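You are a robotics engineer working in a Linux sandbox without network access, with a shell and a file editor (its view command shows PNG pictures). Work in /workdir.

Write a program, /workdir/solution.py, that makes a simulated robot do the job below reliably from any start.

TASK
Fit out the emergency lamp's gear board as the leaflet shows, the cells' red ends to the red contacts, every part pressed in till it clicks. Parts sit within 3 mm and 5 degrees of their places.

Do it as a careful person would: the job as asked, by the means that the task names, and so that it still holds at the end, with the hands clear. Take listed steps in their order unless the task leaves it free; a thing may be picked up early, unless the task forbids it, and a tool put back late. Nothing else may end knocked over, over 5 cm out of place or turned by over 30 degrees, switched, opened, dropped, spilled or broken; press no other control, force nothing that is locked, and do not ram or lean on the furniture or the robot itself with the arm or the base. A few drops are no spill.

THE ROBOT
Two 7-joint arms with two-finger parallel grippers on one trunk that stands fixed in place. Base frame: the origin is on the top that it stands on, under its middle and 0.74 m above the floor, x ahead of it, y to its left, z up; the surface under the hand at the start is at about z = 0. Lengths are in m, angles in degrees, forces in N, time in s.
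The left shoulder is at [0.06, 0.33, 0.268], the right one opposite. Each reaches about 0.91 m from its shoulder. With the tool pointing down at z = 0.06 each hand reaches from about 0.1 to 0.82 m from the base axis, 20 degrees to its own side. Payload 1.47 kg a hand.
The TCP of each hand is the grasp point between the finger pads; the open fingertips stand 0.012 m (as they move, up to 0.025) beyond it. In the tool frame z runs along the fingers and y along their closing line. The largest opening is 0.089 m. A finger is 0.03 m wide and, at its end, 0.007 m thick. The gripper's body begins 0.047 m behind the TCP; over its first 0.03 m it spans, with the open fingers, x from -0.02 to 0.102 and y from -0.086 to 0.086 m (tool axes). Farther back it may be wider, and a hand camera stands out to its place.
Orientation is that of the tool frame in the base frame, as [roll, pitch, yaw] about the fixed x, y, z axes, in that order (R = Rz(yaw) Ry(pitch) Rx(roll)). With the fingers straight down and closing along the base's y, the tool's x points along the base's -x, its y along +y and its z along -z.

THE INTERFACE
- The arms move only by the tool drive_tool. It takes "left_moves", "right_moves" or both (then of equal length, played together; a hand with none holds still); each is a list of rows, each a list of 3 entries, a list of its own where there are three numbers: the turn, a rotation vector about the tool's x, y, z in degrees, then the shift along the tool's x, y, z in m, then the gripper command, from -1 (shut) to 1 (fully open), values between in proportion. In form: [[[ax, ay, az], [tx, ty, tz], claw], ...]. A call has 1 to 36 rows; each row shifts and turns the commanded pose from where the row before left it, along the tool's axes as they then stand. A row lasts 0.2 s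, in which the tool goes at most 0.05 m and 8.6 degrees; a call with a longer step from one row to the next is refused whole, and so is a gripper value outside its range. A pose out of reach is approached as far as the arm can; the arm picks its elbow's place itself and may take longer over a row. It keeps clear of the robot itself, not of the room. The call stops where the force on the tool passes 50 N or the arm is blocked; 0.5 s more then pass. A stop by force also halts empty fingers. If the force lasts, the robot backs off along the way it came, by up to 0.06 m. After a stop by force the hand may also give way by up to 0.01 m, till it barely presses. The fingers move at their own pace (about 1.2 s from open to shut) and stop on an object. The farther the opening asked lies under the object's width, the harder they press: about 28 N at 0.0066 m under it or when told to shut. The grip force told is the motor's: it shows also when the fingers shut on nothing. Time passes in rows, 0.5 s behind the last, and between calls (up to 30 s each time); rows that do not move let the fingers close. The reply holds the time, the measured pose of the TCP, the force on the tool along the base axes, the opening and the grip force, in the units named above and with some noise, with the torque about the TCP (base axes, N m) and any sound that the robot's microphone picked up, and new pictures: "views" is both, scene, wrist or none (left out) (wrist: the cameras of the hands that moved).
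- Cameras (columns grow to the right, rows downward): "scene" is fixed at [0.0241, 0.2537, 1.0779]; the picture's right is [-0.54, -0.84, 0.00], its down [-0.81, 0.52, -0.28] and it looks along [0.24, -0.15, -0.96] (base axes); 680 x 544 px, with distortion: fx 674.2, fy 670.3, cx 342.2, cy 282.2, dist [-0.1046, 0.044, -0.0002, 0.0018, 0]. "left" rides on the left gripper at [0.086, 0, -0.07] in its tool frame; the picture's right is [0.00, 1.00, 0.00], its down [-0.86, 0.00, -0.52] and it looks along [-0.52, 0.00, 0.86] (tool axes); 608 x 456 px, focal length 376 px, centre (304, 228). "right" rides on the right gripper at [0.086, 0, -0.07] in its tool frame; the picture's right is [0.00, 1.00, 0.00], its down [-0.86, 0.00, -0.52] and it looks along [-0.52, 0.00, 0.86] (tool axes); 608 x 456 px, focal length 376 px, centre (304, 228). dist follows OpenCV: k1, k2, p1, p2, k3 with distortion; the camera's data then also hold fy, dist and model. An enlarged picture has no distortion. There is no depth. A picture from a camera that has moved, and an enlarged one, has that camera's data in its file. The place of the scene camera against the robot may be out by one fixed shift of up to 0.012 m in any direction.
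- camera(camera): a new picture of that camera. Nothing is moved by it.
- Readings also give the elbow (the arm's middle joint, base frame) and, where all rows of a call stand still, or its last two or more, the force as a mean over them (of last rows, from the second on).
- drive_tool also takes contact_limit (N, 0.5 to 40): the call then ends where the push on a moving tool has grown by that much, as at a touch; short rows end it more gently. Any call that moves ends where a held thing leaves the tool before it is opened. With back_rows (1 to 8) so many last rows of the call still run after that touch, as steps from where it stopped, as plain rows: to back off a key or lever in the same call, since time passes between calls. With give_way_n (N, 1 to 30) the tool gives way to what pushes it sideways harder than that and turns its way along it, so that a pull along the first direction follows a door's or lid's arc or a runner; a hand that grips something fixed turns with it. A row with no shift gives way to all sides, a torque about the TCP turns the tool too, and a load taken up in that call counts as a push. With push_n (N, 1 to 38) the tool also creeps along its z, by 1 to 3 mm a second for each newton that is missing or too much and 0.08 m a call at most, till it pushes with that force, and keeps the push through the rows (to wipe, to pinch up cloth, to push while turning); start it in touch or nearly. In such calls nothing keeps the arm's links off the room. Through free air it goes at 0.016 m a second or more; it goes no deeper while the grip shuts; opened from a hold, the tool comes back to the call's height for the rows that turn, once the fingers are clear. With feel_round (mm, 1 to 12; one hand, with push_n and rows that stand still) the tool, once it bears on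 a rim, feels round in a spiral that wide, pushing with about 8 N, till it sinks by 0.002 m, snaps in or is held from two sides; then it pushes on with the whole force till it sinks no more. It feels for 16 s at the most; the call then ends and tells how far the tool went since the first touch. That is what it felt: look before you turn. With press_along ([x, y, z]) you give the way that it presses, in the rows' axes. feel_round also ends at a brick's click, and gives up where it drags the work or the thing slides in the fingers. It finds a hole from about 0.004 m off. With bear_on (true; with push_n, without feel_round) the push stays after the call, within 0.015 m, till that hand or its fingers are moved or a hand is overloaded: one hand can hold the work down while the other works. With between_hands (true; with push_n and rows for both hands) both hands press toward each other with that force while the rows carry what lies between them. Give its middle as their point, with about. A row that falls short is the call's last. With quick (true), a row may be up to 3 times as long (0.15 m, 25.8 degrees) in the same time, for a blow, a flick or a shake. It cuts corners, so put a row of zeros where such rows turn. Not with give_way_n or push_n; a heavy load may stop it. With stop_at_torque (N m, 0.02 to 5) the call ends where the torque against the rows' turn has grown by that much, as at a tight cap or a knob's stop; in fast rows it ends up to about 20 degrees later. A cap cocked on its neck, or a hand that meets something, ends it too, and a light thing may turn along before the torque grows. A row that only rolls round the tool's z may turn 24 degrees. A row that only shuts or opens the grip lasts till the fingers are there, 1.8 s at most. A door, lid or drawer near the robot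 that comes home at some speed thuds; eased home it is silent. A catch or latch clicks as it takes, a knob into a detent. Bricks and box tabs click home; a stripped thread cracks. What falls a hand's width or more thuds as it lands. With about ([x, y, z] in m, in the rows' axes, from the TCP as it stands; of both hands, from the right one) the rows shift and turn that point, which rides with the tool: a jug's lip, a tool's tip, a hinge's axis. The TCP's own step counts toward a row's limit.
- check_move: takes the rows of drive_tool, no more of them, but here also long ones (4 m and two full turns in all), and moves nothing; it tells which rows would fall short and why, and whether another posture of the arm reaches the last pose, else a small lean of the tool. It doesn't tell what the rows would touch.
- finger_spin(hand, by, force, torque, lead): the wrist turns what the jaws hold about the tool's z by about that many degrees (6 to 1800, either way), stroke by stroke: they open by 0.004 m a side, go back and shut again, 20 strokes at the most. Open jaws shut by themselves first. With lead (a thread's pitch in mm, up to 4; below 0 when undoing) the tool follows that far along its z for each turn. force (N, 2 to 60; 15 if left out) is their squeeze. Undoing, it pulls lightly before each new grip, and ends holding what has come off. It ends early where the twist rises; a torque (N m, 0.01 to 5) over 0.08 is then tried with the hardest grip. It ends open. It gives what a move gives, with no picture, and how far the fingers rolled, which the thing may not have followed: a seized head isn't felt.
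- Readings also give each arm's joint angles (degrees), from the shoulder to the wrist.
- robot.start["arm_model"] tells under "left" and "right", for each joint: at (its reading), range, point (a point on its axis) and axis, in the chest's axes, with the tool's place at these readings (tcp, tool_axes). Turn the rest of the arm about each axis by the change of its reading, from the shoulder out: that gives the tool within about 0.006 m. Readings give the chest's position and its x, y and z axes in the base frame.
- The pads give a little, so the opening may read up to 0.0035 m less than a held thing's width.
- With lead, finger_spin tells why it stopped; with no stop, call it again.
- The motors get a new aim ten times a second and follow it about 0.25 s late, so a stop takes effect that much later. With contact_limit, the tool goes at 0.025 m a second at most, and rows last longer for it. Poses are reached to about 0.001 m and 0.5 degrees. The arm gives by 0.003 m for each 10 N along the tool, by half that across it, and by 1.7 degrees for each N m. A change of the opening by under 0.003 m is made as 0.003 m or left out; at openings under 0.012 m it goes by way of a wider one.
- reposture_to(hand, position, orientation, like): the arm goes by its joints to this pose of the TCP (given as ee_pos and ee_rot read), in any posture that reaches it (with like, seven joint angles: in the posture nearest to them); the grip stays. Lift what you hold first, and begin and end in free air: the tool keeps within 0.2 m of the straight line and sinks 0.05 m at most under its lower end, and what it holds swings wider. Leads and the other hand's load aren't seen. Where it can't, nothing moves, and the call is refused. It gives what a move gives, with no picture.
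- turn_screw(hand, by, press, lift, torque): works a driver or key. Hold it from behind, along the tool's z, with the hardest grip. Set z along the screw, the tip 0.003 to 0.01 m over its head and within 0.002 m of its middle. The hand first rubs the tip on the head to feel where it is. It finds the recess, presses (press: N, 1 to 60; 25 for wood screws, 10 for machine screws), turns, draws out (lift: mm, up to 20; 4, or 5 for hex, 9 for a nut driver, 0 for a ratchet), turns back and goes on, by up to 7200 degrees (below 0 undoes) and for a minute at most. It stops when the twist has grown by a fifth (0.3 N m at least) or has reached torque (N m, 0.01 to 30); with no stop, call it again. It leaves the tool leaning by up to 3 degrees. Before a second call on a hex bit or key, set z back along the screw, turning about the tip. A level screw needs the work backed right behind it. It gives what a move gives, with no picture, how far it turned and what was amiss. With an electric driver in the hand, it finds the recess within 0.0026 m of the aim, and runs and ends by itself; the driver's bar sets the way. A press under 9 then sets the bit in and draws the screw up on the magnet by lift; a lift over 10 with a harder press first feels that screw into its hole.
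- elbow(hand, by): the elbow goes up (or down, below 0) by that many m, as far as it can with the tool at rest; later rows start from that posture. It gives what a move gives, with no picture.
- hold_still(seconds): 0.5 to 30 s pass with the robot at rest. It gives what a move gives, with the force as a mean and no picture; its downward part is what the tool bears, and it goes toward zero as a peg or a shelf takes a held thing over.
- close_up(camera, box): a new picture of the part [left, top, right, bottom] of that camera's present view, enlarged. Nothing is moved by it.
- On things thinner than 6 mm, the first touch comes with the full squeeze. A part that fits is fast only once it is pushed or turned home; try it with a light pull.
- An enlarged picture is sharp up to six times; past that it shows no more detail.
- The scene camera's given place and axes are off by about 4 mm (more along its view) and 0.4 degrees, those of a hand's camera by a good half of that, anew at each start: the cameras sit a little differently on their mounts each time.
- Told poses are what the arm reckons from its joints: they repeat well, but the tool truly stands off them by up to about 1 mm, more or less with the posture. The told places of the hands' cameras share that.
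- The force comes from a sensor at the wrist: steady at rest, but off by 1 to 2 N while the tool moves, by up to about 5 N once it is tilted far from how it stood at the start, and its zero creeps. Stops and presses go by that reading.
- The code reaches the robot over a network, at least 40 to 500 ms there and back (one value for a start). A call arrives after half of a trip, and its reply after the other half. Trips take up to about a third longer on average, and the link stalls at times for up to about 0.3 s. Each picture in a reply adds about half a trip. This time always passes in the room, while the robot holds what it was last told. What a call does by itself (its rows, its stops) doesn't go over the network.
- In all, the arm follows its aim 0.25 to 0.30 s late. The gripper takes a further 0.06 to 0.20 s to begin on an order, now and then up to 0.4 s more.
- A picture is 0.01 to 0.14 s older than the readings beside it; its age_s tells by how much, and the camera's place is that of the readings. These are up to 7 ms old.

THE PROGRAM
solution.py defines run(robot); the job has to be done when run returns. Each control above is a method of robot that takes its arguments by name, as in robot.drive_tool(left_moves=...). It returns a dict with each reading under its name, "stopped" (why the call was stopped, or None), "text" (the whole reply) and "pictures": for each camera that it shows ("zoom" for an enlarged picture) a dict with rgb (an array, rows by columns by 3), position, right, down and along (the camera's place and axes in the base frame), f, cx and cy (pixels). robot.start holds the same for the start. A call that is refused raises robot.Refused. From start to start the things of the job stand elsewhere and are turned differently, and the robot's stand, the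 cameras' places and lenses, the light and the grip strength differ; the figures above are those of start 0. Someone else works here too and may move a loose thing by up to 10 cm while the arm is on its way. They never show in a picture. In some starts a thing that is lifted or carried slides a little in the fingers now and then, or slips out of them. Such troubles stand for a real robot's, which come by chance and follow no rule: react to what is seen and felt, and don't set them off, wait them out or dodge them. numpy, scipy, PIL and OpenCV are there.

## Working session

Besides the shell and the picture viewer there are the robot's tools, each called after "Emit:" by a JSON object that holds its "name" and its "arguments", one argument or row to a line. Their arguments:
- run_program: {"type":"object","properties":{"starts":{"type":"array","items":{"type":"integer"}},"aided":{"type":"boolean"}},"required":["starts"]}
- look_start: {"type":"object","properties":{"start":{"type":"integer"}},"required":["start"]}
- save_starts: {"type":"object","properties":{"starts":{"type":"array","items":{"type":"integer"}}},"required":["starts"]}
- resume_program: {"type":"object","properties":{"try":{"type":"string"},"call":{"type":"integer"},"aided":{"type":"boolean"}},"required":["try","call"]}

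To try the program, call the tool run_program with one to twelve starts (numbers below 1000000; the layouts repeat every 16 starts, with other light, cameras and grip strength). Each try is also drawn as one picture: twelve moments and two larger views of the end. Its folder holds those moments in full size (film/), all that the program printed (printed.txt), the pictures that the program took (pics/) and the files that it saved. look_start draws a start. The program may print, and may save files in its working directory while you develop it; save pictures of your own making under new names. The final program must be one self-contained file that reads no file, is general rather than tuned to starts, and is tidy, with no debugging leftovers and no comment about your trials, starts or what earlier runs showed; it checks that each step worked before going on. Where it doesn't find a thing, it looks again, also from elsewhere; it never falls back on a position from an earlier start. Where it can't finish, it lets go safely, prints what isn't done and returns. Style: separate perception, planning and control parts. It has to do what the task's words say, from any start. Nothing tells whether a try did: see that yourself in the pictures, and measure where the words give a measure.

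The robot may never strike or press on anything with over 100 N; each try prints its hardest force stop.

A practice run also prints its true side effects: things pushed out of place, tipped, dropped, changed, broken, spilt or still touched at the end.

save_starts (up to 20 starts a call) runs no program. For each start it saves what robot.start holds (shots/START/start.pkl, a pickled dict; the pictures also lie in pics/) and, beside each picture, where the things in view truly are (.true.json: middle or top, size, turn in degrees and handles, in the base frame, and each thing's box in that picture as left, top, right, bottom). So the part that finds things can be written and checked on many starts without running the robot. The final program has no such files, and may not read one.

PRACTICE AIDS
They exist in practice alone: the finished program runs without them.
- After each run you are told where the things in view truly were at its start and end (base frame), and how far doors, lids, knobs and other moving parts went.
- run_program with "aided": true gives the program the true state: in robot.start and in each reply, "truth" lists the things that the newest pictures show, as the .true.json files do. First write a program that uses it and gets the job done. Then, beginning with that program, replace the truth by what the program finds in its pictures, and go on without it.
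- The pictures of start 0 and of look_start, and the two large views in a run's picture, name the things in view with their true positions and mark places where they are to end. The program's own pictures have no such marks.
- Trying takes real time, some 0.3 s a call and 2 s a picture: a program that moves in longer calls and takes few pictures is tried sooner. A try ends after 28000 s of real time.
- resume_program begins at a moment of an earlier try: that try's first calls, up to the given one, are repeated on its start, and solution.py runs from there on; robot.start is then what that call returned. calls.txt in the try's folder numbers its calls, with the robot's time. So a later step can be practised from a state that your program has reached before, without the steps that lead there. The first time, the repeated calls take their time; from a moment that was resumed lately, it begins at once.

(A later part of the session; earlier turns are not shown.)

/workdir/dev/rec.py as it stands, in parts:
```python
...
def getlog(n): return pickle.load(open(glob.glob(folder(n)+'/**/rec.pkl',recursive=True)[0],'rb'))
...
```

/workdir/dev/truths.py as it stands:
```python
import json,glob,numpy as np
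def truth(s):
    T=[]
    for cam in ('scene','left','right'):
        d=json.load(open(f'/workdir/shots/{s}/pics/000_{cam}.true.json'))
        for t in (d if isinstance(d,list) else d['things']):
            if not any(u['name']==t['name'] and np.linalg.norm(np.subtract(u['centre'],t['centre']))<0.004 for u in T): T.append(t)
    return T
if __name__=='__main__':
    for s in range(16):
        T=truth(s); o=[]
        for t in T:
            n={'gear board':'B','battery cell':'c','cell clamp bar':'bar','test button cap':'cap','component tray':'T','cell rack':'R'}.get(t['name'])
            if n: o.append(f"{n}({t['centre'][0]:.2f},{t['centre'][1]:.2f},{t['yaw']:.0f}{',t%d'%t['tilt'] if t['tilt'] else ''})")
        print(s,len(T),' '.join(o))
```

Emit:
{"name": "run_program", "arguments": {
  "starts": [17,34,35,52,21,22,26,27,60,29,15,32],
  "aided": true
}}

```text
start 17: the program ran to its end; ended at 844 s after 507 calls; force stops 0; side effects: none; picture: runs/032_start17/film.png
truly, at the start (base frame, m): gear board middle [0.16, 0.103, 0.022], turned 86.0 degrees; charger module middle [0.368, -0.274, 0.019], turned -93.0 degrees; plug-in relay middle [0.374, -0.159, 0.019], turned -93.0 degrees; plug-in relay middle [0.296, -0.295, 0.019], turned -95.0 degrees; mains fuse middle [0.306, -0.161, 0.016], turned -91.0 degrees; battery fuse middle [0.234, -0.229, 0.016], turned -97.0 degrees; narrow terminal block middle [0.228, -0.293, 0.015], turned -89.0 degrees; medium terminal block middle [0.3, -0.229, 0.015], turned -98.0 degrees; wide terminal block middle [0.236, -0.157, 0.015], turned -88.0 degrees; battery cell middle [0.417, 0.407, 0.009], turned -126.0 degrees; battery cell middle [0.383, 0.263, 0.009], turned -4.0 degrees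; battery cell middle [0.38, 0.048, 0.009], turned 84.0 degrees; cell clamp bar middle [0.335, 0.442, 0.005], turned -151.0 degrees; test button cap middle [0.202, 0.416, 0.007], turned -56.0 degrees; leaflet middle [0.549, 0.085, 0.133], turned -90.0 degrees; cell rack middle [0.26, 0.315, 0.005], turned -90.0 degrees
truly, at the end (base frame, m): gear board middle [0.16, 0.103, 0.022], turned 86.0 degrees; charger module middle [0.118, 0.118, 0.026], turned -94.0 degrees; plug-in relay middle [0.124, 0.208, 0.026], turned -94.0 degrees; plug-in relay middle [0.122, 0.172, 0.026], turned 86.0 degrees; mains fuse middle [0.16, 0.103, 0.023], turned -94.0 degrees; battery fuse middle [0.163, 0.153, 0.023], turned -94.0 degrees; narrow terminal block middle [0.209, 0.197, 0.022], turned 86.0 degrees; medium terminal block middle [0.203, 0.102, 0.022], turned -94.0 degrees; wide terminal block middle [0.206, 0.151, 0.022], turned -94.0 degrees; battery cell middle [0.185, 0.026, 0.024], turned 86.0 degrees; battery cell middle [0.154, 0.028, 0.024], turned 86.0 degrees; battery cell middle [0.124, 0.03, 0.025], turned 86.0 degrees; cell clamp bar middle [0.154, 0.028, 0.038], turned 86.0 degrees; test button cap middle [0.167, 0.2, 0.024], turned -124.0 degrees
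version v071933
calls 508 real 1008 cpu 57 home 13
battery fuse: the left arm fell short.

start 34: the program ran to its end; ended at 747 s after 515 calls; force stops 0; side effects: none; picture: runs/032_start34/film.png
truly, at the start (base frame, m): gear board middle [0.214, 0.065, 0.022], turned 135.0 degrees; charger module middle [0.355, -0.317, 0.019], turned -82.0 degrees; plug-in relay middle [0.338, -0.203, 0.019], turned -81.0 degrees; plug-in relay middle [0.289, -0.351, 0.019], turned -83.0 degrees; mains fuse middle [0.272, -0.218, 0.016], turned -79.0 degrees; battery fuse middle [0.215, -0.299, 0.016], turned -85.0 degrees; narrow terminal block middle [0.222, -0.363, 0.015], turned -78.0 degrees; medium terminal block middle [0.28, -0.286, 0.015], turned -86.0 degrees; wide terminal block middle [0.203, -0.228, 0.015], turned -77.0 degrees; battery cell middle [0.434, 0.069, 0.009], turned -62.0 degrees; battery cell middle [0.483, 0.322, 0.009], turned 75.0 degrees; battery cell middle [0.459, 0.202, 0.009], turned 133.0 degrees; cell clamp bar middle [0.241, 0.524, 0.005], turned 53.0 degrees; test button cap middle [0.308, 0.41, 0.007], turned 15.0 degrees; cell rack middle [0.322, 0.312, 0.005], turned -93.0 degrees; leaflet middle [0.607, -0.009, 0.133], turned -92.0 degrees
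truly, at the end (base frame, m): gear board middle [0.213, 0.064, 0.022], turned 136.0 degrees; charger module middle [0.175, 0.042, 0.026], turned -44.0 degrees; plug-in relay middle [0.11, 0.105, 0.026], turned -44.0 degrees; plug-in relay middle [0.136, 0.079, 0.026], turned -44.0 degrees; mains fuse middle [0.213, 0.064, 0.023], turned -44.0 degrees; battery fuse middle [0.177, 0.099, 0.023], turned -44.0 degrees; narrow terminal block middle [0.174, 0.163, 0.022], turned -44.0 degrees; medium terminal block middle [0.242, 0.096, 0.022], turned -44.0 degrees; wide terminal block middle [0.207, 0.131, 0.022], turned -44.0 degrees; battery cell middle [0.245, -0.01, 0.025], turned 136.0 degrees; battery cell middle [0.267, 0.012, 0.025], turned 135.0 degrees; battery cell middle [0.288, 0.034, 0.024], turned 135.0 degrees; cell clamp bar middle [0.267, 0.012, 0.038], turned -44.0 degrees; test button cap middle [0.144, 0.132, 0.024], turned -59.0 degrees
version v071933
calls 516 real 888 cpu 46 home 13

start 35: the program ran to its end; ended at 744 s after 513 calls; force stops 0; side effects: none; picture: runs/032_start35/film.png
truly, at the start (base frame, m): gear board middle [0.278, -0.071, 0.022], turned 116.0 degrees; charger module middle [0.326, -0.474, 0.019], turned -115.0 degrees; plug-in relay middle [0.374, -0.37, 0.019], turned -114.0 degrees; plug-in relay middle [0.252, -0.468, 0.019], turned -116.0 degrees; mains fuse middle [0.31, -0.347, 0.016], turned -112.0 degrees; battery fuse middle [0.218, -0.384, 0.016], turned -118.0 degrees; narrow terminal block middle [0.189, -0.441, 0.015], turned -111.0 degrees; medium terminal block middle [0.279, -0.408, 0.015], turned -119.0 degrees; wide terminal block middle [0.246, -0.318, 0.015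], turned -110.0 degrees; battery cell middle [0.259, 0.169, 0.013], turned -24.0 degrees; battery cell middle [0.132, 0.229, 0.009], turned -143.0 degrees; battery cell middle [0.423, 0.13, 0.009], turned 178.0 degrees; cell clamp bar middle [0.333, 0.254, 0.005], turned -86.0 degrees; leaflet middle [0.587, -0.078, 0.133], turned -87.0 degrees; reflector cup middle [0.337, -0.89, 0.021], turned -90.0 degrees; cell rack middle [0.302, 0.172, 0.005], turned -92.0 degrees
truly, at the end (base frame, m): gear board middle [0.277, -0.071, 0.022], turned 116.0 degrees; charger module middle [0.234, -0.079, 0.026], turned -64.0 degrees; plug-in relay middle [0.194, 0.002, 0.026], turned -64.0 degrees; plug-in relay middle [0.21, -0.03, 0.026], turned -64.0 degrees; mains fuse middle [0.277, -0.071, 0.023], turned -64.0 degrees; battery fuse middle [0.256, -0.026, 0.023], turned 116.0 degrees; narrow terminal block middle [0.274, 0.035, 0.022], turned -64.0 degrees; medium terminal block middle [0.315, -0.05, 0.022], turned -64.0 degrees; wide terminal block middle [0.294, -0.006, 0.022], turned -64.0 degrees; battery cell middle [0.338, -0.125, 0.024], turned 116.0 degrees; battery cell middle [0.31, -0.138, 0.024], turned 116.0 degrees; battery cell middle [0.282, -0.152, 0.025], turned 116.0 degrees; cell clamp bar middle [0.31, -0.138, 0.038], turned -64.0 degrees; test button cap middle [0.235, 0.016, 0.024], turned 138.0 degrees
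version v071933
calls 514 real 908 cpu 60 home 13
button cap: no grasp reaches it.

start 52: the program ran to its end; ended at 673 s after 484 calls; force stops 0; side effects: none; picture: runs/032_start52/film.png
truly, at the start (base frame, m): gear board middle [0.341, 0.061, 0.022], turned -89.0 degrees; charger module middle [0.335, -0.299, 0.019], turned -102.0 degrees; plug-in relay middle [0.359, -0.186, 0.019], turned -101.0 degrees; plug-in relay middle [0.261, -0.308, 0.019], turned -104.0 degrees; mains fuse middle [0.291, -0.178, 0.016], turned -100.0 degrees; battery fuse middle [0.21, -0.234, 0.016], turned -105.0 degrees; narrow terminal block middle [0.194, -0.296, 0.015], turned -98.0 degrees; medium terminal block middle [0.275, -0.244, 0.015], turned -107.0 degrees; wide terminal block middle [0.223, -0.163, 0.015], turned -97.0 degrees; battery cell middle [0.158, 0.038, 0.009], turned 90.0 degrees; battery cell middle [0.463, 0.267, 0.009], turned 9.0 degrees; battery cell middle [0.461, 0.426, 0.009], turned 19.0 degrees; cell clamp bar middle [0.271, 0.375, 0.005], turned -61.0 degrees; test button cap middle [0.146, 0.313, 0.007], turned 6.0 degrees; leaflet middle [0.594, -0.074, 0.133], turned -90.0 degrees; component tray middle [0.276, -0.24, 0.006], turned -102.0 degrees
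truly, at the end (base frame, m): gear board middle [0.341, 0.061, 0.022], turned -89.0 degrees; charger module middle [0.384, 0.05, 0.026], turned -89.0 degrees; plug-in relay middle [0.385, -0.004, 0.026], turned -89.0 degrees; plug-in relay middle [0.386, -0.04, 0.026], turned -88.0 degrees; mains fuse middle [0.341, 0.061, 0.023], turned -88.0 degrees; battery fuse middle [0.342, 0.011, 0.023], turned -89.0 degrees; narrow terminal block middle [0.3, -0.037, 0.022], turned -88.0 degrees; medium terminal block middle [0.298, 0.058, 0.022], turned -89.0 degrees; wide terminal block middle [0.299, 0.009, 0.022], turned -89.0 degrees; battery cell middle [0.339, 0.136, 0.024], turned -88.0 degrees; battery cell middle [0.37, 0.137, 0.024], turned -89.0 degrees; battery cell middle [0.308, 0.135, 0.024], turned -88.0 degrees; cell clamp bar middle [0.339, 0.136, 0.038], turned -89.0 degrees; test button cap middle [0.343, -0.036, 0.024], turned -96.0 degrees
version v071933
calls 485 real 787 cpu 62 home 13
button cap: no grasp reaches it. | button cap: no grasp reaches it.

start 21: the program ran to its end; ended at 870 s after 605 calls; force stops 0; side effects: none; picture: runs/032_start21/film.png
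truly, at the start (base frame, m): gear board middle [0.258, -0.061, 0.022], turned 82.0 degrees; charger module middle [0.334, -0.387, 0.019], turned -78.0 degrees; plug-in relay middle [0.31, -0.274, 0.019], turned -77.0 degrees; plug-in relay middle [0.27, -0.426, 0.019], turned -80.0 degrees; mains fuse middle [0.245, -0.294, 0.016], turned -76.0 degrees; battery fuse middle [0.193, -0.378, 0.016], turned -81.0 degrees; narrow terminal block middle [0.204, -0.441, 0.015], turned -74.0 degrees; medium terminal block middle [0.257, -0.361, 0.015], turned -83.0 degrees; wide terminal block middle [0.176, -0.308, 0.015], turned -73.0 degrees; battery cell middle [0.42, 0.024, 0.009], turned 80.0 degrees; battery cell middle [0.477, 0.306, 0.009], turned 162.0 degrees; battery cell middle [0.21, 0.137, 0.011], turned -4.0 degrees; cell clamp bar middle [0.209, 0.275, 0.005], turned -59.0 degrees; test button cap middle [0.443, 0.088, 0.007], turned 176.0 degrees; leaflet middle [0.586, 0.016, 0.133], turned -85.0 degrees; cell rack middle [0.31, 0.165, 0.005], turned -90.0 degrees
truly, at the end (base frame, m): gear board middle [0.256, -0.061, 0.022], turned 82.0 degrees; charger module middle [0.215, -0.043, 0.026], turned 82.0 degrees; plug-in relay middle [0.223, 0.01, 0.026], turned -98.0 degrees; plug-in relay middle [0.228, 0.046, 0.026], turned 82.0 degrees; mains fuse middle [0.256, -0.061, 0.023], turned -98.0 degrees; battery fuse middle [0.263, -0.012, 0.023], turned 81.0 degrees; narrow terminal block middle [0.313, 0.029, 0.022], turned 82.0 degrees; medium terminal block middle [0.299, -0.065, 0.022], turned -98.0 degrees; wide terminal block middle [0.306, -0.017, 0.022], turned -99.0 degrees; battery cell middle [0.276, -0.14, 0.024], turned 82.0 degrees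; battery cell middle [0.245, -0.135, 0.024], turned 82.0 degrees; battery cell middle [0.215, -0.131, 0.024], turned 82.0 degrees; cell clamp bar middle [0.245, -0.135, 0.038], turned -98.0 degrees; test button cap middle [0.27, 0.035, 0.024], turned 175.0 degrees
version v071933
calls 606 real 1089 cpu 80 home 13
cell: it slipped out of the fingers. | cell: it slipped out of the fingers. | cell: no free way for the left arm. | relay: the fingers closed to 20.0 mm, not to 17.0 mm. | narrow terminal block: it doesn't go into its seat.

start 22: the program ran to its end; ended at 681 s after 499 calls; force stops 0; side effects: none; picture: runs/032_start22/film.png
truly, at the start (base frame, m): gear board middle [0.327, 0.125, 0.022], turned -100.0 degrees; charger module middle [0.387, -0.206, 0.019], turned -63.0 degrees; plug-in relay middle [0.335, -0.104, 0.019], turned -62.0 degrees; plug-in relay middle [0.336, -0.26, 0.019], turned -65.0 degrees; mains fuse middle [0.277, -0.14, 0.016], turned -61.0 degrees; battery fuse middle [0.25, -0.235, 0.016], turned -66.0 degrees; narrow terminal block middle [0.277, -0.293, 0.015], turned -59.0 degrees; medium terminal block middle [0.307, -0.202, 0.015], turned -68.0 degrees; wide terminal block middle [0.215, -0.172, 0.015], turned -58.0 degrees; battery cell middle [0.115, 0.175, 0.009], turned -150.0 degrees; battery cell middle [0.271, 0.387, 0.013], turned -99.0 degrees; battery cell middle [0.393, 0.518, 0.009], turned 129.0 degrees; cell clamp bar middle [0.416, 0.337, 0.005], turned -171.0 degrees; test button cap middle [0.417, 0.593, 0.007], turned 134.0 degrees; leaflet middle [0.582, 0.109, 0.133], turned -90.0 degrees; component tray middle [0.305, -0.198, 0.006], turned -63.0 degrees
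truly, at the end (base frame, m): gear board middle [0.327, 0.125, 0.022], turned -100.0 degrees; charger module middle [0.367, 0.106, 0.026], turned -100.0 degrees; plug-in relay middle [0.358, 0.052, 0.026], turned -101.0 degrees; plug-in relay middle [0.351, 0.017, 0.026], turned -100.0 degrees; mains fuse middle [0.327, 0.125, 0.023], turned -100.0 degrees; battery fuse middle [0.318, 0.076, 0.023], turned -100.0 degrees; narrow terminal block middle [0.268, 0.037, 0.022], turned 80.0 degrees; medium terminal block middle [0.284, 0.131, 0.022], turned -100.0 degrees; wide terminal block middle [0.276, 0.082, 0.022], turned -100.0 degrees; battery cell middle [0.34, 0.199, 0.025], turned -100.0 degrees; battery cell middle [0.31, 0.204, 0.024], turned -100.0 degrees; battery cell middle [0.371, 0.193, 0.025], turned -100.0 degrees; cell clamp bar middle [0.34, 0.199, 0.038], turned -100.0 degrees; test button cap middle [0.31, 0.03, 0.024], turned 38.0 degrees
version v071933
calls 500 real 798 cpu 47 home 13

start 26: the program ran to its end; ended at 746 s after 513 calls; force stops 0; side effects: none; picture: runs/032_start26/film.png
truly, at the start (base frame, m): gear board middle [0.203, -0.007, 0.022], turned 96.0 degrees; charger module middle [0.314, -0.369, 0.019], turned -98.0 degrees; plug-in relay middle [0.33, -0.255, 0.019], turned -97.0 degrees; plug-in relay middle [0.241, -0.384, 0.019], turned -100.0 degrees; mains fuse middle [0.262, -0.251, 0.016], turned -96.0 degrees; battery fuse middle [0.184, -0.313, 0.016], turned -101.0 degrees; narrow terminal block middle [0.173, -0.376, 0.015], turned -94.0 degrees; medium terminal block middle [0.25, -0.318, 0.015], turned -103.0 degrees; wide terminal block middle [0.193, -0.241, 0.015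], turned -93.0 degrees; battery cell middle [0.388, -0.076, 0.009], turned 91.0 degrees; battery cell middle [0.473, 0.131, 0.009], turned 113.0 degrees; battery cell middle [0.325, 0.078, 0.009], turned 127.0 degrees; cell clamp bar middle [0.339, 0.367, 0.005], turned 38.0 degrees; test button cap middle [0.236, 0.289, 0.007], turned -91.0 degrees; leaflet middle [0.592, -0.129, 0.133], turned -90.0 degrees; component tray middle [0.251, -0.314, 0.006], turned -98.0 degrees
truly, at the end (base frame, m): gear board middle [0.203, -0.006, 0.022], turned 96.0 degrees; charger module middle [0.159, 0.002, 0.026], turned -85.0 degrees; plug-in relay middle [0.154, 0.056, 0.026], turned -85.0 degrees; plug-in relay middle [0.15, 0.092, 0.026], turned -85.0 degrees; mains fuse middle [0.203, -0.006, 0.023], turned -85.0 degrees; battery fuse middle [0.198, 0.044, 0.023], turned -84.0 degrees; narrow terminal block middle [0.236, 0.095, 0.022], turned -85.0 degrees; medium terminal block middle [0.246, 0.0, 0.022], turned -84.0 degrees; wide terminal block middle [0.241, 0.049, 0.022], turned -84.0 degrees; battery cell middle [0.241, -0.077, 0.024], turned 95.0 degrees; battery cell middle [0.21, -0.08, 0.024], turned 95.0 degrees; battery cell middle [0.179, -0.083, 0.024], turned 96.0 degrees; cell clamp bar middle [0.21, -0.08, 0.038], turned -84.0 degrees; test button cap middle [0.194, 0.091, 0.024], turned -82.0 degrees
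version v071933
calls 514 real 942 cpu 59 home 13
button cap: it is not between the fingers. | narrow terminal block: the left arm fell short. | narrow terminal block: the left arm refused a move.

start 27: the program ran to its end; ended at 769 s after 469 calls; force stops 0; side effects: none; picture: runs/032_start27/film.png
truly, at the start (base frame, m): gear board middle [0.172, -0.081, 0.022], turned 94.0 degrees; charger module middle [0.365, -0.431, 0.019], turned -76.0 degrees; plug-in relay middle [0.337, -0.32, 0.019], turned -75.0 degrees; plug-in relay middle [0.304, -0.473, 0.019], turned -77.0 degrees; mains fuse middle [0.272, -0.343, 0.016], turned -73.0 degrees; battery fuse middle [0.224, -0.429, 0.016], turned -79.0 degrees; narrow terminal block middle [0.238, -0.492, 0.015], turned -72.0 degrees; medium terminal block middle [0.287, -0.409, 0.015], turned -80.0 degrees; wide terminal block middle [0.205, -0.36, 0.015], turned -71.0 degrees; battery cell middle [0.227, 0.436, 0.009], turned -1.0 degrees; battery cell middle [0.36, 0.408, 0.009], turned -84.0 degrees; battery cell middle [0.309, -0.005, 0.009], turned -27.0 degrees; cell clamp bar middle [0.433, 0.287, 0.005], turned -102.0 degrees; test button cap middle [0.139, 0.406, 0.007], turned -170.0 degrees; leaflet middle [0.548, -0.009, 0.133], turned -86.0 degrees; component tray middle [0.286, -0.405, 0.006], turned -76.0 degrees
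truly, at the end (base frame, m): gear board middle [0.172, -0.081, 0.022], turned 94.0 degrees; charger module middle [0.128, -0.072, 0.026], turned 94.0 degrees; plug-in relay middle [0.124, -0.018, 0.026], turned -86.0 degrees; plug-in relay middle [0.122, 0.018, 0.026], turned 94.0 degrees; mains fuse middle [0.172, -0.081, 0.023], turned 94.0 degrees; battery fuse middle [0.168, -0.031, 0.023], turned -86.0 degrees; narrow terminal block middle [0.238, -0.492, 0.015], turned -72.0 degrees; medium terminal block middle [0.287, -0.409, 0.015], turned -80.0 degrees; wide terminal block middle [0.205, -0.36, 0.015], turned -71.0 degrees; battery cell middle [0.177, -0.155, 0.025], turned 94.0 degrees; battery cell middle [0.208, -0.153, 0.025], turned 94.0 degrees; battery cell middle [0.146, -0.158, 0.024], turned 94.0 degrees; cell clamp bar middle [0.177, -0.155, 0.038], turned -86.0 degrees; test button cap middle [0.139, 0.406, 0.007], turned -170.0 degrees
version v071933
calls 470 real 942 cpu 150 home 9
button cap: no grasp reaches it. | button cap: no grasp reaches it. | button cap: no grasp reaches it. | button cap: no grasp reaches it. | button cap: no grasp reaches it. | button cap: no grasp reaches it. | button cap: no grasp reaches it. | button cap: no grasp reaches it. | button cap: no grasp reaches it. | button cap: no grasp reaches it. | button cap: no grasp reaches it. | button cap: no grasp reaches it. | button cap: no grasp reaches it. | button cap: no grasp reaches it. | button cap: no grasp reaches it. | button cap: no grasp reaches it. | button cap: no grasp reaches it. | button cap: no grasp reaches it. | button cap: no grasp reaches it. | button cap: no grasp reaches it. |

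start 60: the program ran to its end; ended at 722 s after 500 calls; force stops 0; side effects: none; picture: runs/032_start60/film.png
truly, at the start (base frame, m): gear board middle [0.204, -0.056, 0.022], turned 64.0 degrees; charger module middle [0.373, -0.394, 0.019], turned -83.0 degrees; plug-in relay middle [0.36, -0.28, 0.019], turned -83.0 degrees; plug-in relay middle [0.307, -0.427, 0.019], turned -85.0 degrees; mains fuse middle [0.293, -0.294, 0.016], turned -81.0 degrees; battery fuse middle [0.234, -0.373, 0.016], turned -87.0 degrees; narrow terminal block middle [0.239, -0.437, 0.015], turned -80.0 degrees; medium terminal block middle [0.299, -0.361, 0.015], turned -88.0 degrees; wide terminal block middle [0.224, -0.302, 0.015], turned -78.0 degrees; battery cell middle [0.41, -0.001, 0.009], turned -177.0 degrees; battery cell middle [0.388, -0.105, 0.009], turned -175.0 degrees; battery cell middle [0.359, 0.027, 0.009], turned -23.0 degrees; cell clamp bar middle [0.357, 0.364, 0.005], turned -9.0 degrees; component tray middle [0.299, -0.357, 0.006], turned -83.0 degrees; cell rack middle [0.323, 0.149, 0.005], turned -92.0 degrees; leaflet middle [0.579, -0.128, 0.133], turned -92.0 degrees
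truly, at the end (base frame, m): gear board middle [0.203, -0.057, 0.022], turned 64.0 degrees; charger module middle [0.17, -0.028, 0.026], turned 64.0 degrees; plug-in relay middle [0.194, 0.021, 0.026], turned 64.0 degrees; plug-in relay middle [0.21, 0.053, 0.026], turned 64.0 degrees; mains fuse middle [0.203, -0.057, 0.023], turned 64.0 degrees; battery fuse middle [0.225, -0.012, 0.023], turned -116.0 degrees; narrow terminal block middle [0.285, 0.011, 0.022], turned -116.0 degrees; medium terminal block middle [0.243, -0.074, 0.022], turned 64.0 degrees; wide terminal block middle [0.264, -0.03, 0.022], turned -116.0 degrees; battery cell middle [0.143, -0.111, 0.024], turned 64.0 degrees; battery cell middle [0.198, -0.138, 0.024], turned 64.0 degrees; battery cell middle [0.171, -0.125, 0.024], turned 64.0 degrees; cell clamp bar middle [0.171, -0.125, 0.038], turned -116.0 degrees; test button cap middle [0.246, 0.03, 0.024], turned 83.0 degrees
version v071933
calls 501 real 919 cpu 68 home 13

start 29: the program ran to its end; ended at 691 s after 496 calls; force stops 0; side effects: none; picture: runs/032_start29/film.png
truly, at the start (base frame, m): gear board middle [0.298, 0.04, 0.022], turned 103.0 degrees; charger module middle [0.329, -0.28, 0.019], turned -91.0 degrees; plug-in relay middle [0.331, -0.165, 0.019], turned -90.0 degrees; plug-in relay middle [0.259, -0.304, 0.019], turned -93.0 degrees; mains fuse middle [0.263, -0.17, 0.016], turned -88.0 degrees; battery fuse middle [0.194, -0.241, 0.016], turned -94.0 degrees; narrow terminal block middle [0.191, -0.305, 0.015], turned -87.0 degrees; medium terminal block middle [0.26, -0.238, 0.015], turned -95.0 degrees; wide terminal block middle [0.193, -0.169, 0.015], turned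 -86.0 degrees; battery cell middle [0.369, 0.343, 0.012], turned 79.0 degrees; battery cell middle [0.46, 0.097, 0.009], turned 90.0 degrees; cell clamp bar middle [0.364, 0.416, 0.005], turned 90.0 degrees; cell rack middle [0.391, 0.275, 0.005], turned -102.0 degrees; leaflet middle [0.603, 0.096, 0.133], turned -88.0 degrees; component tray middle [0.26, -0.234, 0.006], turned -91.0 degrees
truly, at the end (base frame, m): gear board middle [0.298, 0.041, 0.022], turned 103.0 degrees; charger module middle [0.253, 0.043, 0.026], turned -77.0 degrees; plug-in relay middle [0.241, 0.096, 0.026], turned -77.0 degrees; plug-in relay middle [0.233, 0.131, 0.026], turned -77.0 degrees; mains fuse middle [0.298, 0.041, 0.023], turned -77.0 degrees; battery fuse middle [0.287, 0.09, 0.023], turned -78.0 degrees; narrow terminal block middle [0.318, 0.145, 0.022], turned -77.0 degrees; medium terminal block middle [0.339, 0.052, 0.022], turned -77.0 degrees; wide terminal block middle [0.329, 0.1, 0.022], turned -77.0 degrees; battery cell middle [0.314, -0.032, 0.024], turned 103.0 degrees; battery cell middle [0.345, -0.025, 0.024], turned 103.0 degrees; battery cell middle [0.284, -0.039, 0.024], turned 103.0 degrees; cell clamp bar middle [0.315, -0.032, 0.038], turned 103.0 degrees; test button cap middle [0.276, 0.136, 0.024], turned 43.0 degrees
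version v071933
calls 497 real 858 cpu 55 home 13
cell: it slipped out of the fingers.

start 15: the program ran to its end; ended at 816 s after 540 calls; force stops 0; side effects: none; picture: runs/032_start15/film.png
truly, at the start (base frame, m): gear board middle [0.199, 0.157, 0.022], turned 7.0 degrees; charger module middle [0.405, -0.169, 0.019], turned -93.0 degrees; plug-in relay middle [0.411, -0.054, 0.019], turned -93.0 degrees; plug-in relay middle [0.333, -0.189, 0.019], turned -95.0 degrees; mains fuse middle [0.343, -0.056, 0.016], turned -91.0 degrees; battery fuse middle [0.271, -0.123, 0.016], turned -97.0 degrees; narrow terminal block middle [0.265, -0.187, 0.015], turned -90.0 degrees; medium terminal block middle [0.337, -0.123, 0.015], turned -98.0 degrees; wide terminal block middle [0.273, -0.052, 0.015], turned -88.0 degrees; battery cell middle [0.427, 0.444, 0.009], turned -81.0 degrees; battery cell middle [0.303, 0.298, 0.009], turned 3.0 degrees; battery cell middle [0.356, 0.583, 0.009], turned 26.0 degrees; cell clamp bar middle [0.157, 0.533, 0.005], turned -106.0 degrees; test button cap middle [0.409, 0.257, 0.007], turned 78.0 degrees; leaflet middle [0.593, 0.111, 0.133], turned -86.0 degrees; component tray middle [0.337, -0.119, 0.006], turned -93.0 degrees
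truly, at the end (base frame, m): gear board middle [0.199, 0.157, 0.022], turned 7.0 degrees; charger module middle [0.206, 0.201, 0.026], turned 7.0 degrees; plug-in relay middle [0.259, 0.208, 0.026], turned 7.0 degrees; plug-in relay middle [0.295, 0.212, 0.026], turned 7.0 degrees; mains fuse middle [0.199, 0.157, 0.023], turned 7.0 degrees; battery fuse middle [0.249, 0.163, 0.023], turned 7.0 degrees; narrow terminal block middle [0.301, 0.126, 0.022], turned 7.0 degrees; medium terminal block middle [0.207, 0.114, 0.022], turned -173.0 degrees; wide terminal block middle [0.255, 0.121, 0.022], turned 7.0 degrees; battery cell middle [0.129, 0.117, 0.024], turned 6.0 degrees; battery cell middle [0.125, 0.148, 0.024], turned 7.0 degrees; battery cell middle [0.121, 0.178, 0.024], turned 7.0 degrees; cell clamp bar middle [0.125, 0.148, 0.038], turned -173.0 degrees; test button cap middle [0.295, 0.169, 0.025], turned 73.0 degrees
version v071933
calls 541 real 1037 cpu 98 home 13
cell: it slipped out of the fingers. | relay: it slipped out of the fingers.

start 32: the program ran to its end; ended at 648 s after 487 calls; force stops 0; side effects: none; picture: runs/032_start32/film.png
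truly, at the start (base frame, m): gear board middle [0.282, 0.155, 0.022], turned -32.0 degrees; charger module middle [0.358, -0.206, 0.019], turned -83.0 degrees; plug-in relay middle [0.344, -0.092, 0.019], turned -82.0 degrees; plug-in relay middle [0.292, -0.239, 0.019], turned -84.0 degrees; mains fuse middle [0.277, -0.106, 0.016], turned -80.0 degrees; battery fuse middle [0.218, -0.186, 0.016], turned -86.0 degrees; narrow terminal block middle [0.225, -0.25, 0.015], turned -79.0 degrees; medium terminal block middle [0.283, -0.174, 0.015], turned -87.0 degrees; wide terminal block middle [0.207, -0.115, 0.015], turned -78.0 degrees; battery cell middle [0.527, 0.346, 0.009], turned 45.0 degrees; battery cell middle [0.463, 0.426, 0.009], turned -81.0 degrees; battery cell middle [0.197, 0.36, 0.011], turned -148.0 degrees; test button cap middle [0.256, 0.527, 0.007], turned -151.0 degrees; leaflet middle [0.574, 0.082, 0.133], turned -87.0 degrees; cell rack middle [0.289, 0.353, 0.005], turned -93.0 degrees; component tray middle [0.283, -0.17, 0.006], turned -83.0 degrees
truly, at the end (base frame, m): gear board middle [0.283, 0.155, 0.022], turned -32.0 degrees; charger module middle [0.316, 0.186, 0.026], turned -32.0 degrees; plug-in relay middle [0.392, 0.138, 0.026], turned -33.0 degrees; plug-in relay middle [0.362, 0.157, 0.026], turned -32.0 degrees; mains fuse middle [0.283, 0.155, 0.023], turned -32.0 degrees; battery fuse middle [0.325, 0.129, 0.023], turned -32.0 degrees; narrow terminal block middle [0.342, 0.067, 0.022], turned -32.0 degrees; medium terminal block middle [0.262, 0.118, 0.022], turned -32.0 degrees; wide terminal block middle [0.303, 0.092, 0.022], turned -32.0 degrees; battery cell middle [0.219, 0.195, 0.025], turned -32.0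 degrees; battery cell middle [0.236, 0.222, 0.025], turned -32.0 degrees; battery cell middle [0.203, 0.169, 0.024], turned -32.0 degrees; cell clamp bar middle [0.219, 0.195, 0.038], turned 148.0 degrees; test button cap middle [0.365, 0.104, 0.025], turned 134.0 degrees
version v071933
calls 488 real 794 cpu 41 home 13
```

```bash
cd /workdir && grep -n "" runs/032_start27/notes.txt | sed -n '/9\. The/,$p' | cut -c1-200 | head -50; cat dev/t8.py; cat dev/plib.py; python - <<'E'
import sys; sys.path.insert(0,'dev')
from rec import *
import numpy as np
for s in [17,34,35,52,21,22,26,27,60,29,15,32]:
    l=getlog(f'32.{s}'); st=l[0][2]
    print(s, np.add(st['arm_model']['left']['point'][0], st['chest position']).round(3), np.add(st['arm_model']['right']['point'][0], st['chest position']).round(3))
E
```

```text
114:9. The battery fuse is home.
115:Setback with the button cap: no grasp reaches it.
116:   388 at
117:   392 search right [('butt', 0.9)]
118:Setback with the button cap: no grasp reaches it.
119:   392 at
120:   394 search right [('butt', 0.9)]
121:Setback with the button cap: no grasp reaches it.
122:   394 at
123:   396 search right [('butt', 1.0)]
124:Setback with the button cap: no grasp reaches it.
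125:   396 at
126:   398 search right [('butt', 1.0)]
127:Setback with the button cap: no grasp reaches it.
128:   398 at
129:   404 search left [('butt', 1.0)]
130:Setback with the button cap: no grasp reaches it.
131:   404 at
132:   406 search left [('butt', 0.9)]
133:Setback with the button cap: no grasp reaches it.
134:   406 at
135:   408 search left [('butt', 0.9)]
136:Setback with the button cap: no grasp reaches it.
137:   408 at
138:   412 search left [('butt', 1.0)]
139:Setback with the button cap: no grasp reaches it.
140:   412 at
141:   414 search left [('butt', 1.0)]
142:Setback with the button cap: no grasp reaches it.
143:   414 at
144:   417 search left [('butt', 0.8)]
145:Setback with the button cap: no grasp reaches it.
146:   417 at
147:   420 search left []
148:   423 search left [('butt', 1.0)]
149:Setback with the button cap: no grasp reaches it.
150:   423 at
151:   425 search left []
152:   427 search left [('butt', 0.9)]
153:Setback with the button cap: no grasp reaches it.
154:   427 at
155:   429 search left []
156:   431 search left [('butt', 0.9)]
157:Setback with the button cap: no grasp reaches it.
158:   431 at
159:   433 search left []
160:   435 search left [('butt', 1.0)]
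161:Setback with the button cap: no grasp reaches it.
162:   435 at
163:   438 search left [('butt', 1.0)]
from plib import *
from truths import truth
class R:
    def __init__(s,n): s.start=pickle.load(open(f'/workdir/shots/{n}/start.pkl','rb'))
for n in map(int,sys.argv[1:]):
    t0=time.time(); job=Job(R(n)); P=job.planner; b=job.bench
    for arm in job.arms: b.take_in(arm.first_view(),P.robot_balls(arm))
    print('start',n,round(time.time()-t0,1),b.walls,b.leaflet_seen,b.board and desc(b.board),[(t.kind.name[:6],round(t.trust,2)) for t in b.loose])
    if n==0: print({a.side:(P.parked[a]/DEG).round() for a in job.arms},[P.room(a,P.parked[a][None],finger_balls(0.088)) for a in job.arms])
    T=true_things(truth(n)); b.board=[t for t in T if t.kind.is_board][0]; b.loose=[t for t in T if not t.kind.is_board]
    L=[t for t in truth(n) if t['name']=='leaflet'][0]; b.leaflet=LEAFLET.moved(shift(*L['centre'][:2])@turn('z',0.)@shift(-0.0965)); b.walls[1]=max(0.52,max(t.place[1] for t in T)+0.1)
    for a in job.arms:
        t0=time.time(); r=P.route(a,P.parked[a]); a.joints=r[-1]; a.at_work=False; print('  park',a.side,len(r),round(time.time()-t0,2))
    b.bare[:]=(MAP[...,0]>0.08)&(MAP[...,0]<0.44); again=False
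    while b.steps_done<13:
        seat=SEATS[b.steps_done]
        t0=time.time()
        if not b.parts(seat.kind): b.note_step_done(); continue
        tr=TransferSearch(P,seat).best(b.parts(seat.kind),not again)
        if not tr: print('   NONE',seat.kind.name,[t.place for t in b.parts(seat.kind)],round(time.time()-t0,1)); b.loose.remove(b.parts(seat.kind)[0]); b.note_step_done(); continue
        t1=time.time(); a=tr.arm; P.other(a).joints=P.parked[P.other(a)]; P.other(a).pose=P.other(a).chain.tool(P.other(a).joints)
        DBG=(a,tr)
        a.width=tr.opening; r1=P.route(a,tr.over_part); a.joints=tr.over_part; a.pose=a.chain.tool(a.joints); a.load=Thing(seat.kind,inverse(tr.grasp.hold)); a.width=tr.grasp.width
        r2=P.route(a,tr.over_goal); a.joints=tr.over_goal; a.pose=a.chain.tool(a.joints); a.load=None
        print(f"   {seat.kind.name[:10]:10s} {a.side:5s} seat {tr.to_seat} lean {tr.grasp.lean/DEG:4.0f} gcost {tr.grasp.cost:.1f} cost {tr.cost:.1f} op {(tr.opening-tr.grasp.width)/MM:.0f} t {t1-t0:.1f} {time.time()-t1:.1f} routes {len(r1)} {len(r2)}",(tr.over_part/DEG).round().astype(int),(tr.over_goal/DEG).round().astype(int),'SIDLE %s %s'%((place_of(tr.grasp.pose)*1000).round(),norm(place_of(tr.grasp.pose)[:2]-[.06,.33]).round(3)) if tr.opening>0.08 else '')
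        b.loose.remove(tr.grasp.thing); again=not tr.to_seat
        if again: b.loose.append(Thing(seat.kind,tr.goal,1)); print('      staged',tr.goal[:3,3]); continue
        a.aim=tr.goal@tr.grasp.hold; pa,tool,_=P.press_posture(a,apply(b.board.pose@seat.pose,[0,0,seat.kind.shape.size[2]/2]))
        if pa is not a or tilt_of(tool)<179*DEG or abs(wrap(heading_of(tool)-heading_of(a.aim)))>0.1: print('      press',pa.side,180-tilt_of(tool)/DEG,wrap(heading_of(tool)-heading_of(a.aim))/DEG)
        b.note_step_done()
import pickle,time,sys,json
sys.path.insert(0,'/workdir/dev')
from sol import *
BOARD=board_after(0)
np.set_printoptions(precision=4,suppress=True,linewidth=200)
def tool_of(r,h): return make_pose(Rotation.from_euler('xyz',r[h+'_ee_rot'],degrees=True),r[h+'_ee_pos'])
def mkview(r,h,corr=np.eye(4),key=None):
    p=r['pictures'][key] if key else list(r['pictures'].values())[0]
    v=View(p,r[h+'_ee_pos'],CAMERA_MOUNT@corr,np.ones(3,np.float32)); v.rgb=p['rgb']; v.hand=h; v.truth=r.get('truth')
    v.free&=~v.outline(finger_solids(r[h+'_gripper_width']),v.tool,int(max(2,1.5*MM*v.focal/0.11)) if corr[0,3]==0 else 2)
    return v
def load(name,corr=None):
    return [(i,t,mkview(r,h,corr[h] if corr else np.eye(4))) for i,(t,h,r) in enumerate(pickle.load(open('/workdir/data/'+name,'rb'))) if r.get('pictures')]
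def overlay(v,things,sc=1.5,others=(),label=True):
    im=v.rgb[:,:,::-1].copy(); im[~v.free]=im[~v.free]//2+np.uint8([40,0,40])
    im=cv2.resize(im,None,fx=sc,fy=sc,interpolation=cv2.INTER_CUBIC)
    for t in things:
        idx=visible_edges(v,t.kind.shape,t.pose,others)
        if len(idx):
            m,d,_=edge_misfit(v,t.kind.shape,t.pose,idx,1*MM)
            for u,ok in zip((v.project(apply(t.pose,t.kind.shape.edges[idx,0]))+0.5)*sc-0.5,abs(m)<3*d):
                cv2.circle(im,(int(u[0]*16),int(u[1]*16)),12,(0,255,255) if ok else (255,0,255),-1,cv2.LINE_AA,4)
        u=v.project(t.place)*sc
        if label: cv2.putText(im,f'{t.kind.name[:8]} {t.trust:.2f}',(int(u[0])+10,int(u[1])-10),0,0.45,(255,255,255),1)
    return im
def sheet(ims,cols,name='a'):
    ims=list(ims)
    while len(ims)%cols: ims.append(ims[0]*0)
    cv2.imwrite(f'/workdir/pics/{name}.png',np.vstack([np.hstack(ims[i:i+cols]) for i in range(0,len(ims),cols)]))
def desc(t): return f"{t.kind.name[:14]:14s} {(t.place*1000).round(1)} yaw {heading_of(t.pose)/DEG:.1f} tilt {tilt_of(t.pose)/DEG:.1f} trust {t.trust:.2f}"
NAMES={'battery cell':CELL,'cell clamp bar':CLAMP_BAR,'charger module':CHARGER,'plug-in relay':RELAY,'mains fuse':MAINS_FUSE,'battery fuse':BATTERY_FUSE,'test button cap':BUTTON_CAP,'medium terminal block':MEDIUM_BLOCK,'wide terminal block':WIDE_BLOCK,'narrow terminal block':NARROW_BLOCK,'gear board':BOARD}
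def true_things(T):
    out=[]
    for t in T:
        k=NAMES.get(t['name'])
        if k is None: continue
        c=list(t['centre'])
        if k is BOARD: c[2]=0
        out.append(Thing(k,shift(*c)@turn('z',t['yaw']*DEG+(np.pi/2 if k is CLAMP_BAR and t['size'][0]<t['size'][1] else 0)),1))
    return out
def start_views():
    from truths import truth
    for s in range(36):
        r=pickle.load(open(f'/workdir/shots/{s}/start.pkl','rb'))
        for h in SIDES:
            v=mkview(r,h,key=h); v.truth=truth(s); yield f'{s}{h[0]}',v
17 [0.06  0.33  0.268] [ 0.06  -0.33   0.268]
34 [0.06  0.33  0.268] [ 0.06  -0.33   0.268]
35 [0.06  0.33  0.268] [ 0.06  -0.33   0.268]
52 [0.06  0.33  0.268] [ 0.06  -0.33   0.268]
21 [0.06  0.33  0.268] [ 0.06  -0.33   0.268]
22 [0.06  0.33  0.268] [ 0.06  -0.33   0.268]
26 [0.06  0.33  0.268] [ 0.06  -0.33   0.268]
27 [0.06  0.33  0.268] [ 0.06  -0.33   0.268]
60 [0.06  0.33  0.268] [ 0.06  -0.33   0.268]
29 [0.06  0.33  0.268] [ 0.06  -0.33   0.268]
15 [0.06  0.33  0.268] [ 0.06  -0.33   0.268]
32 [0.06  0.33  0.268] [ 0.06  -0.33   0.268]
```

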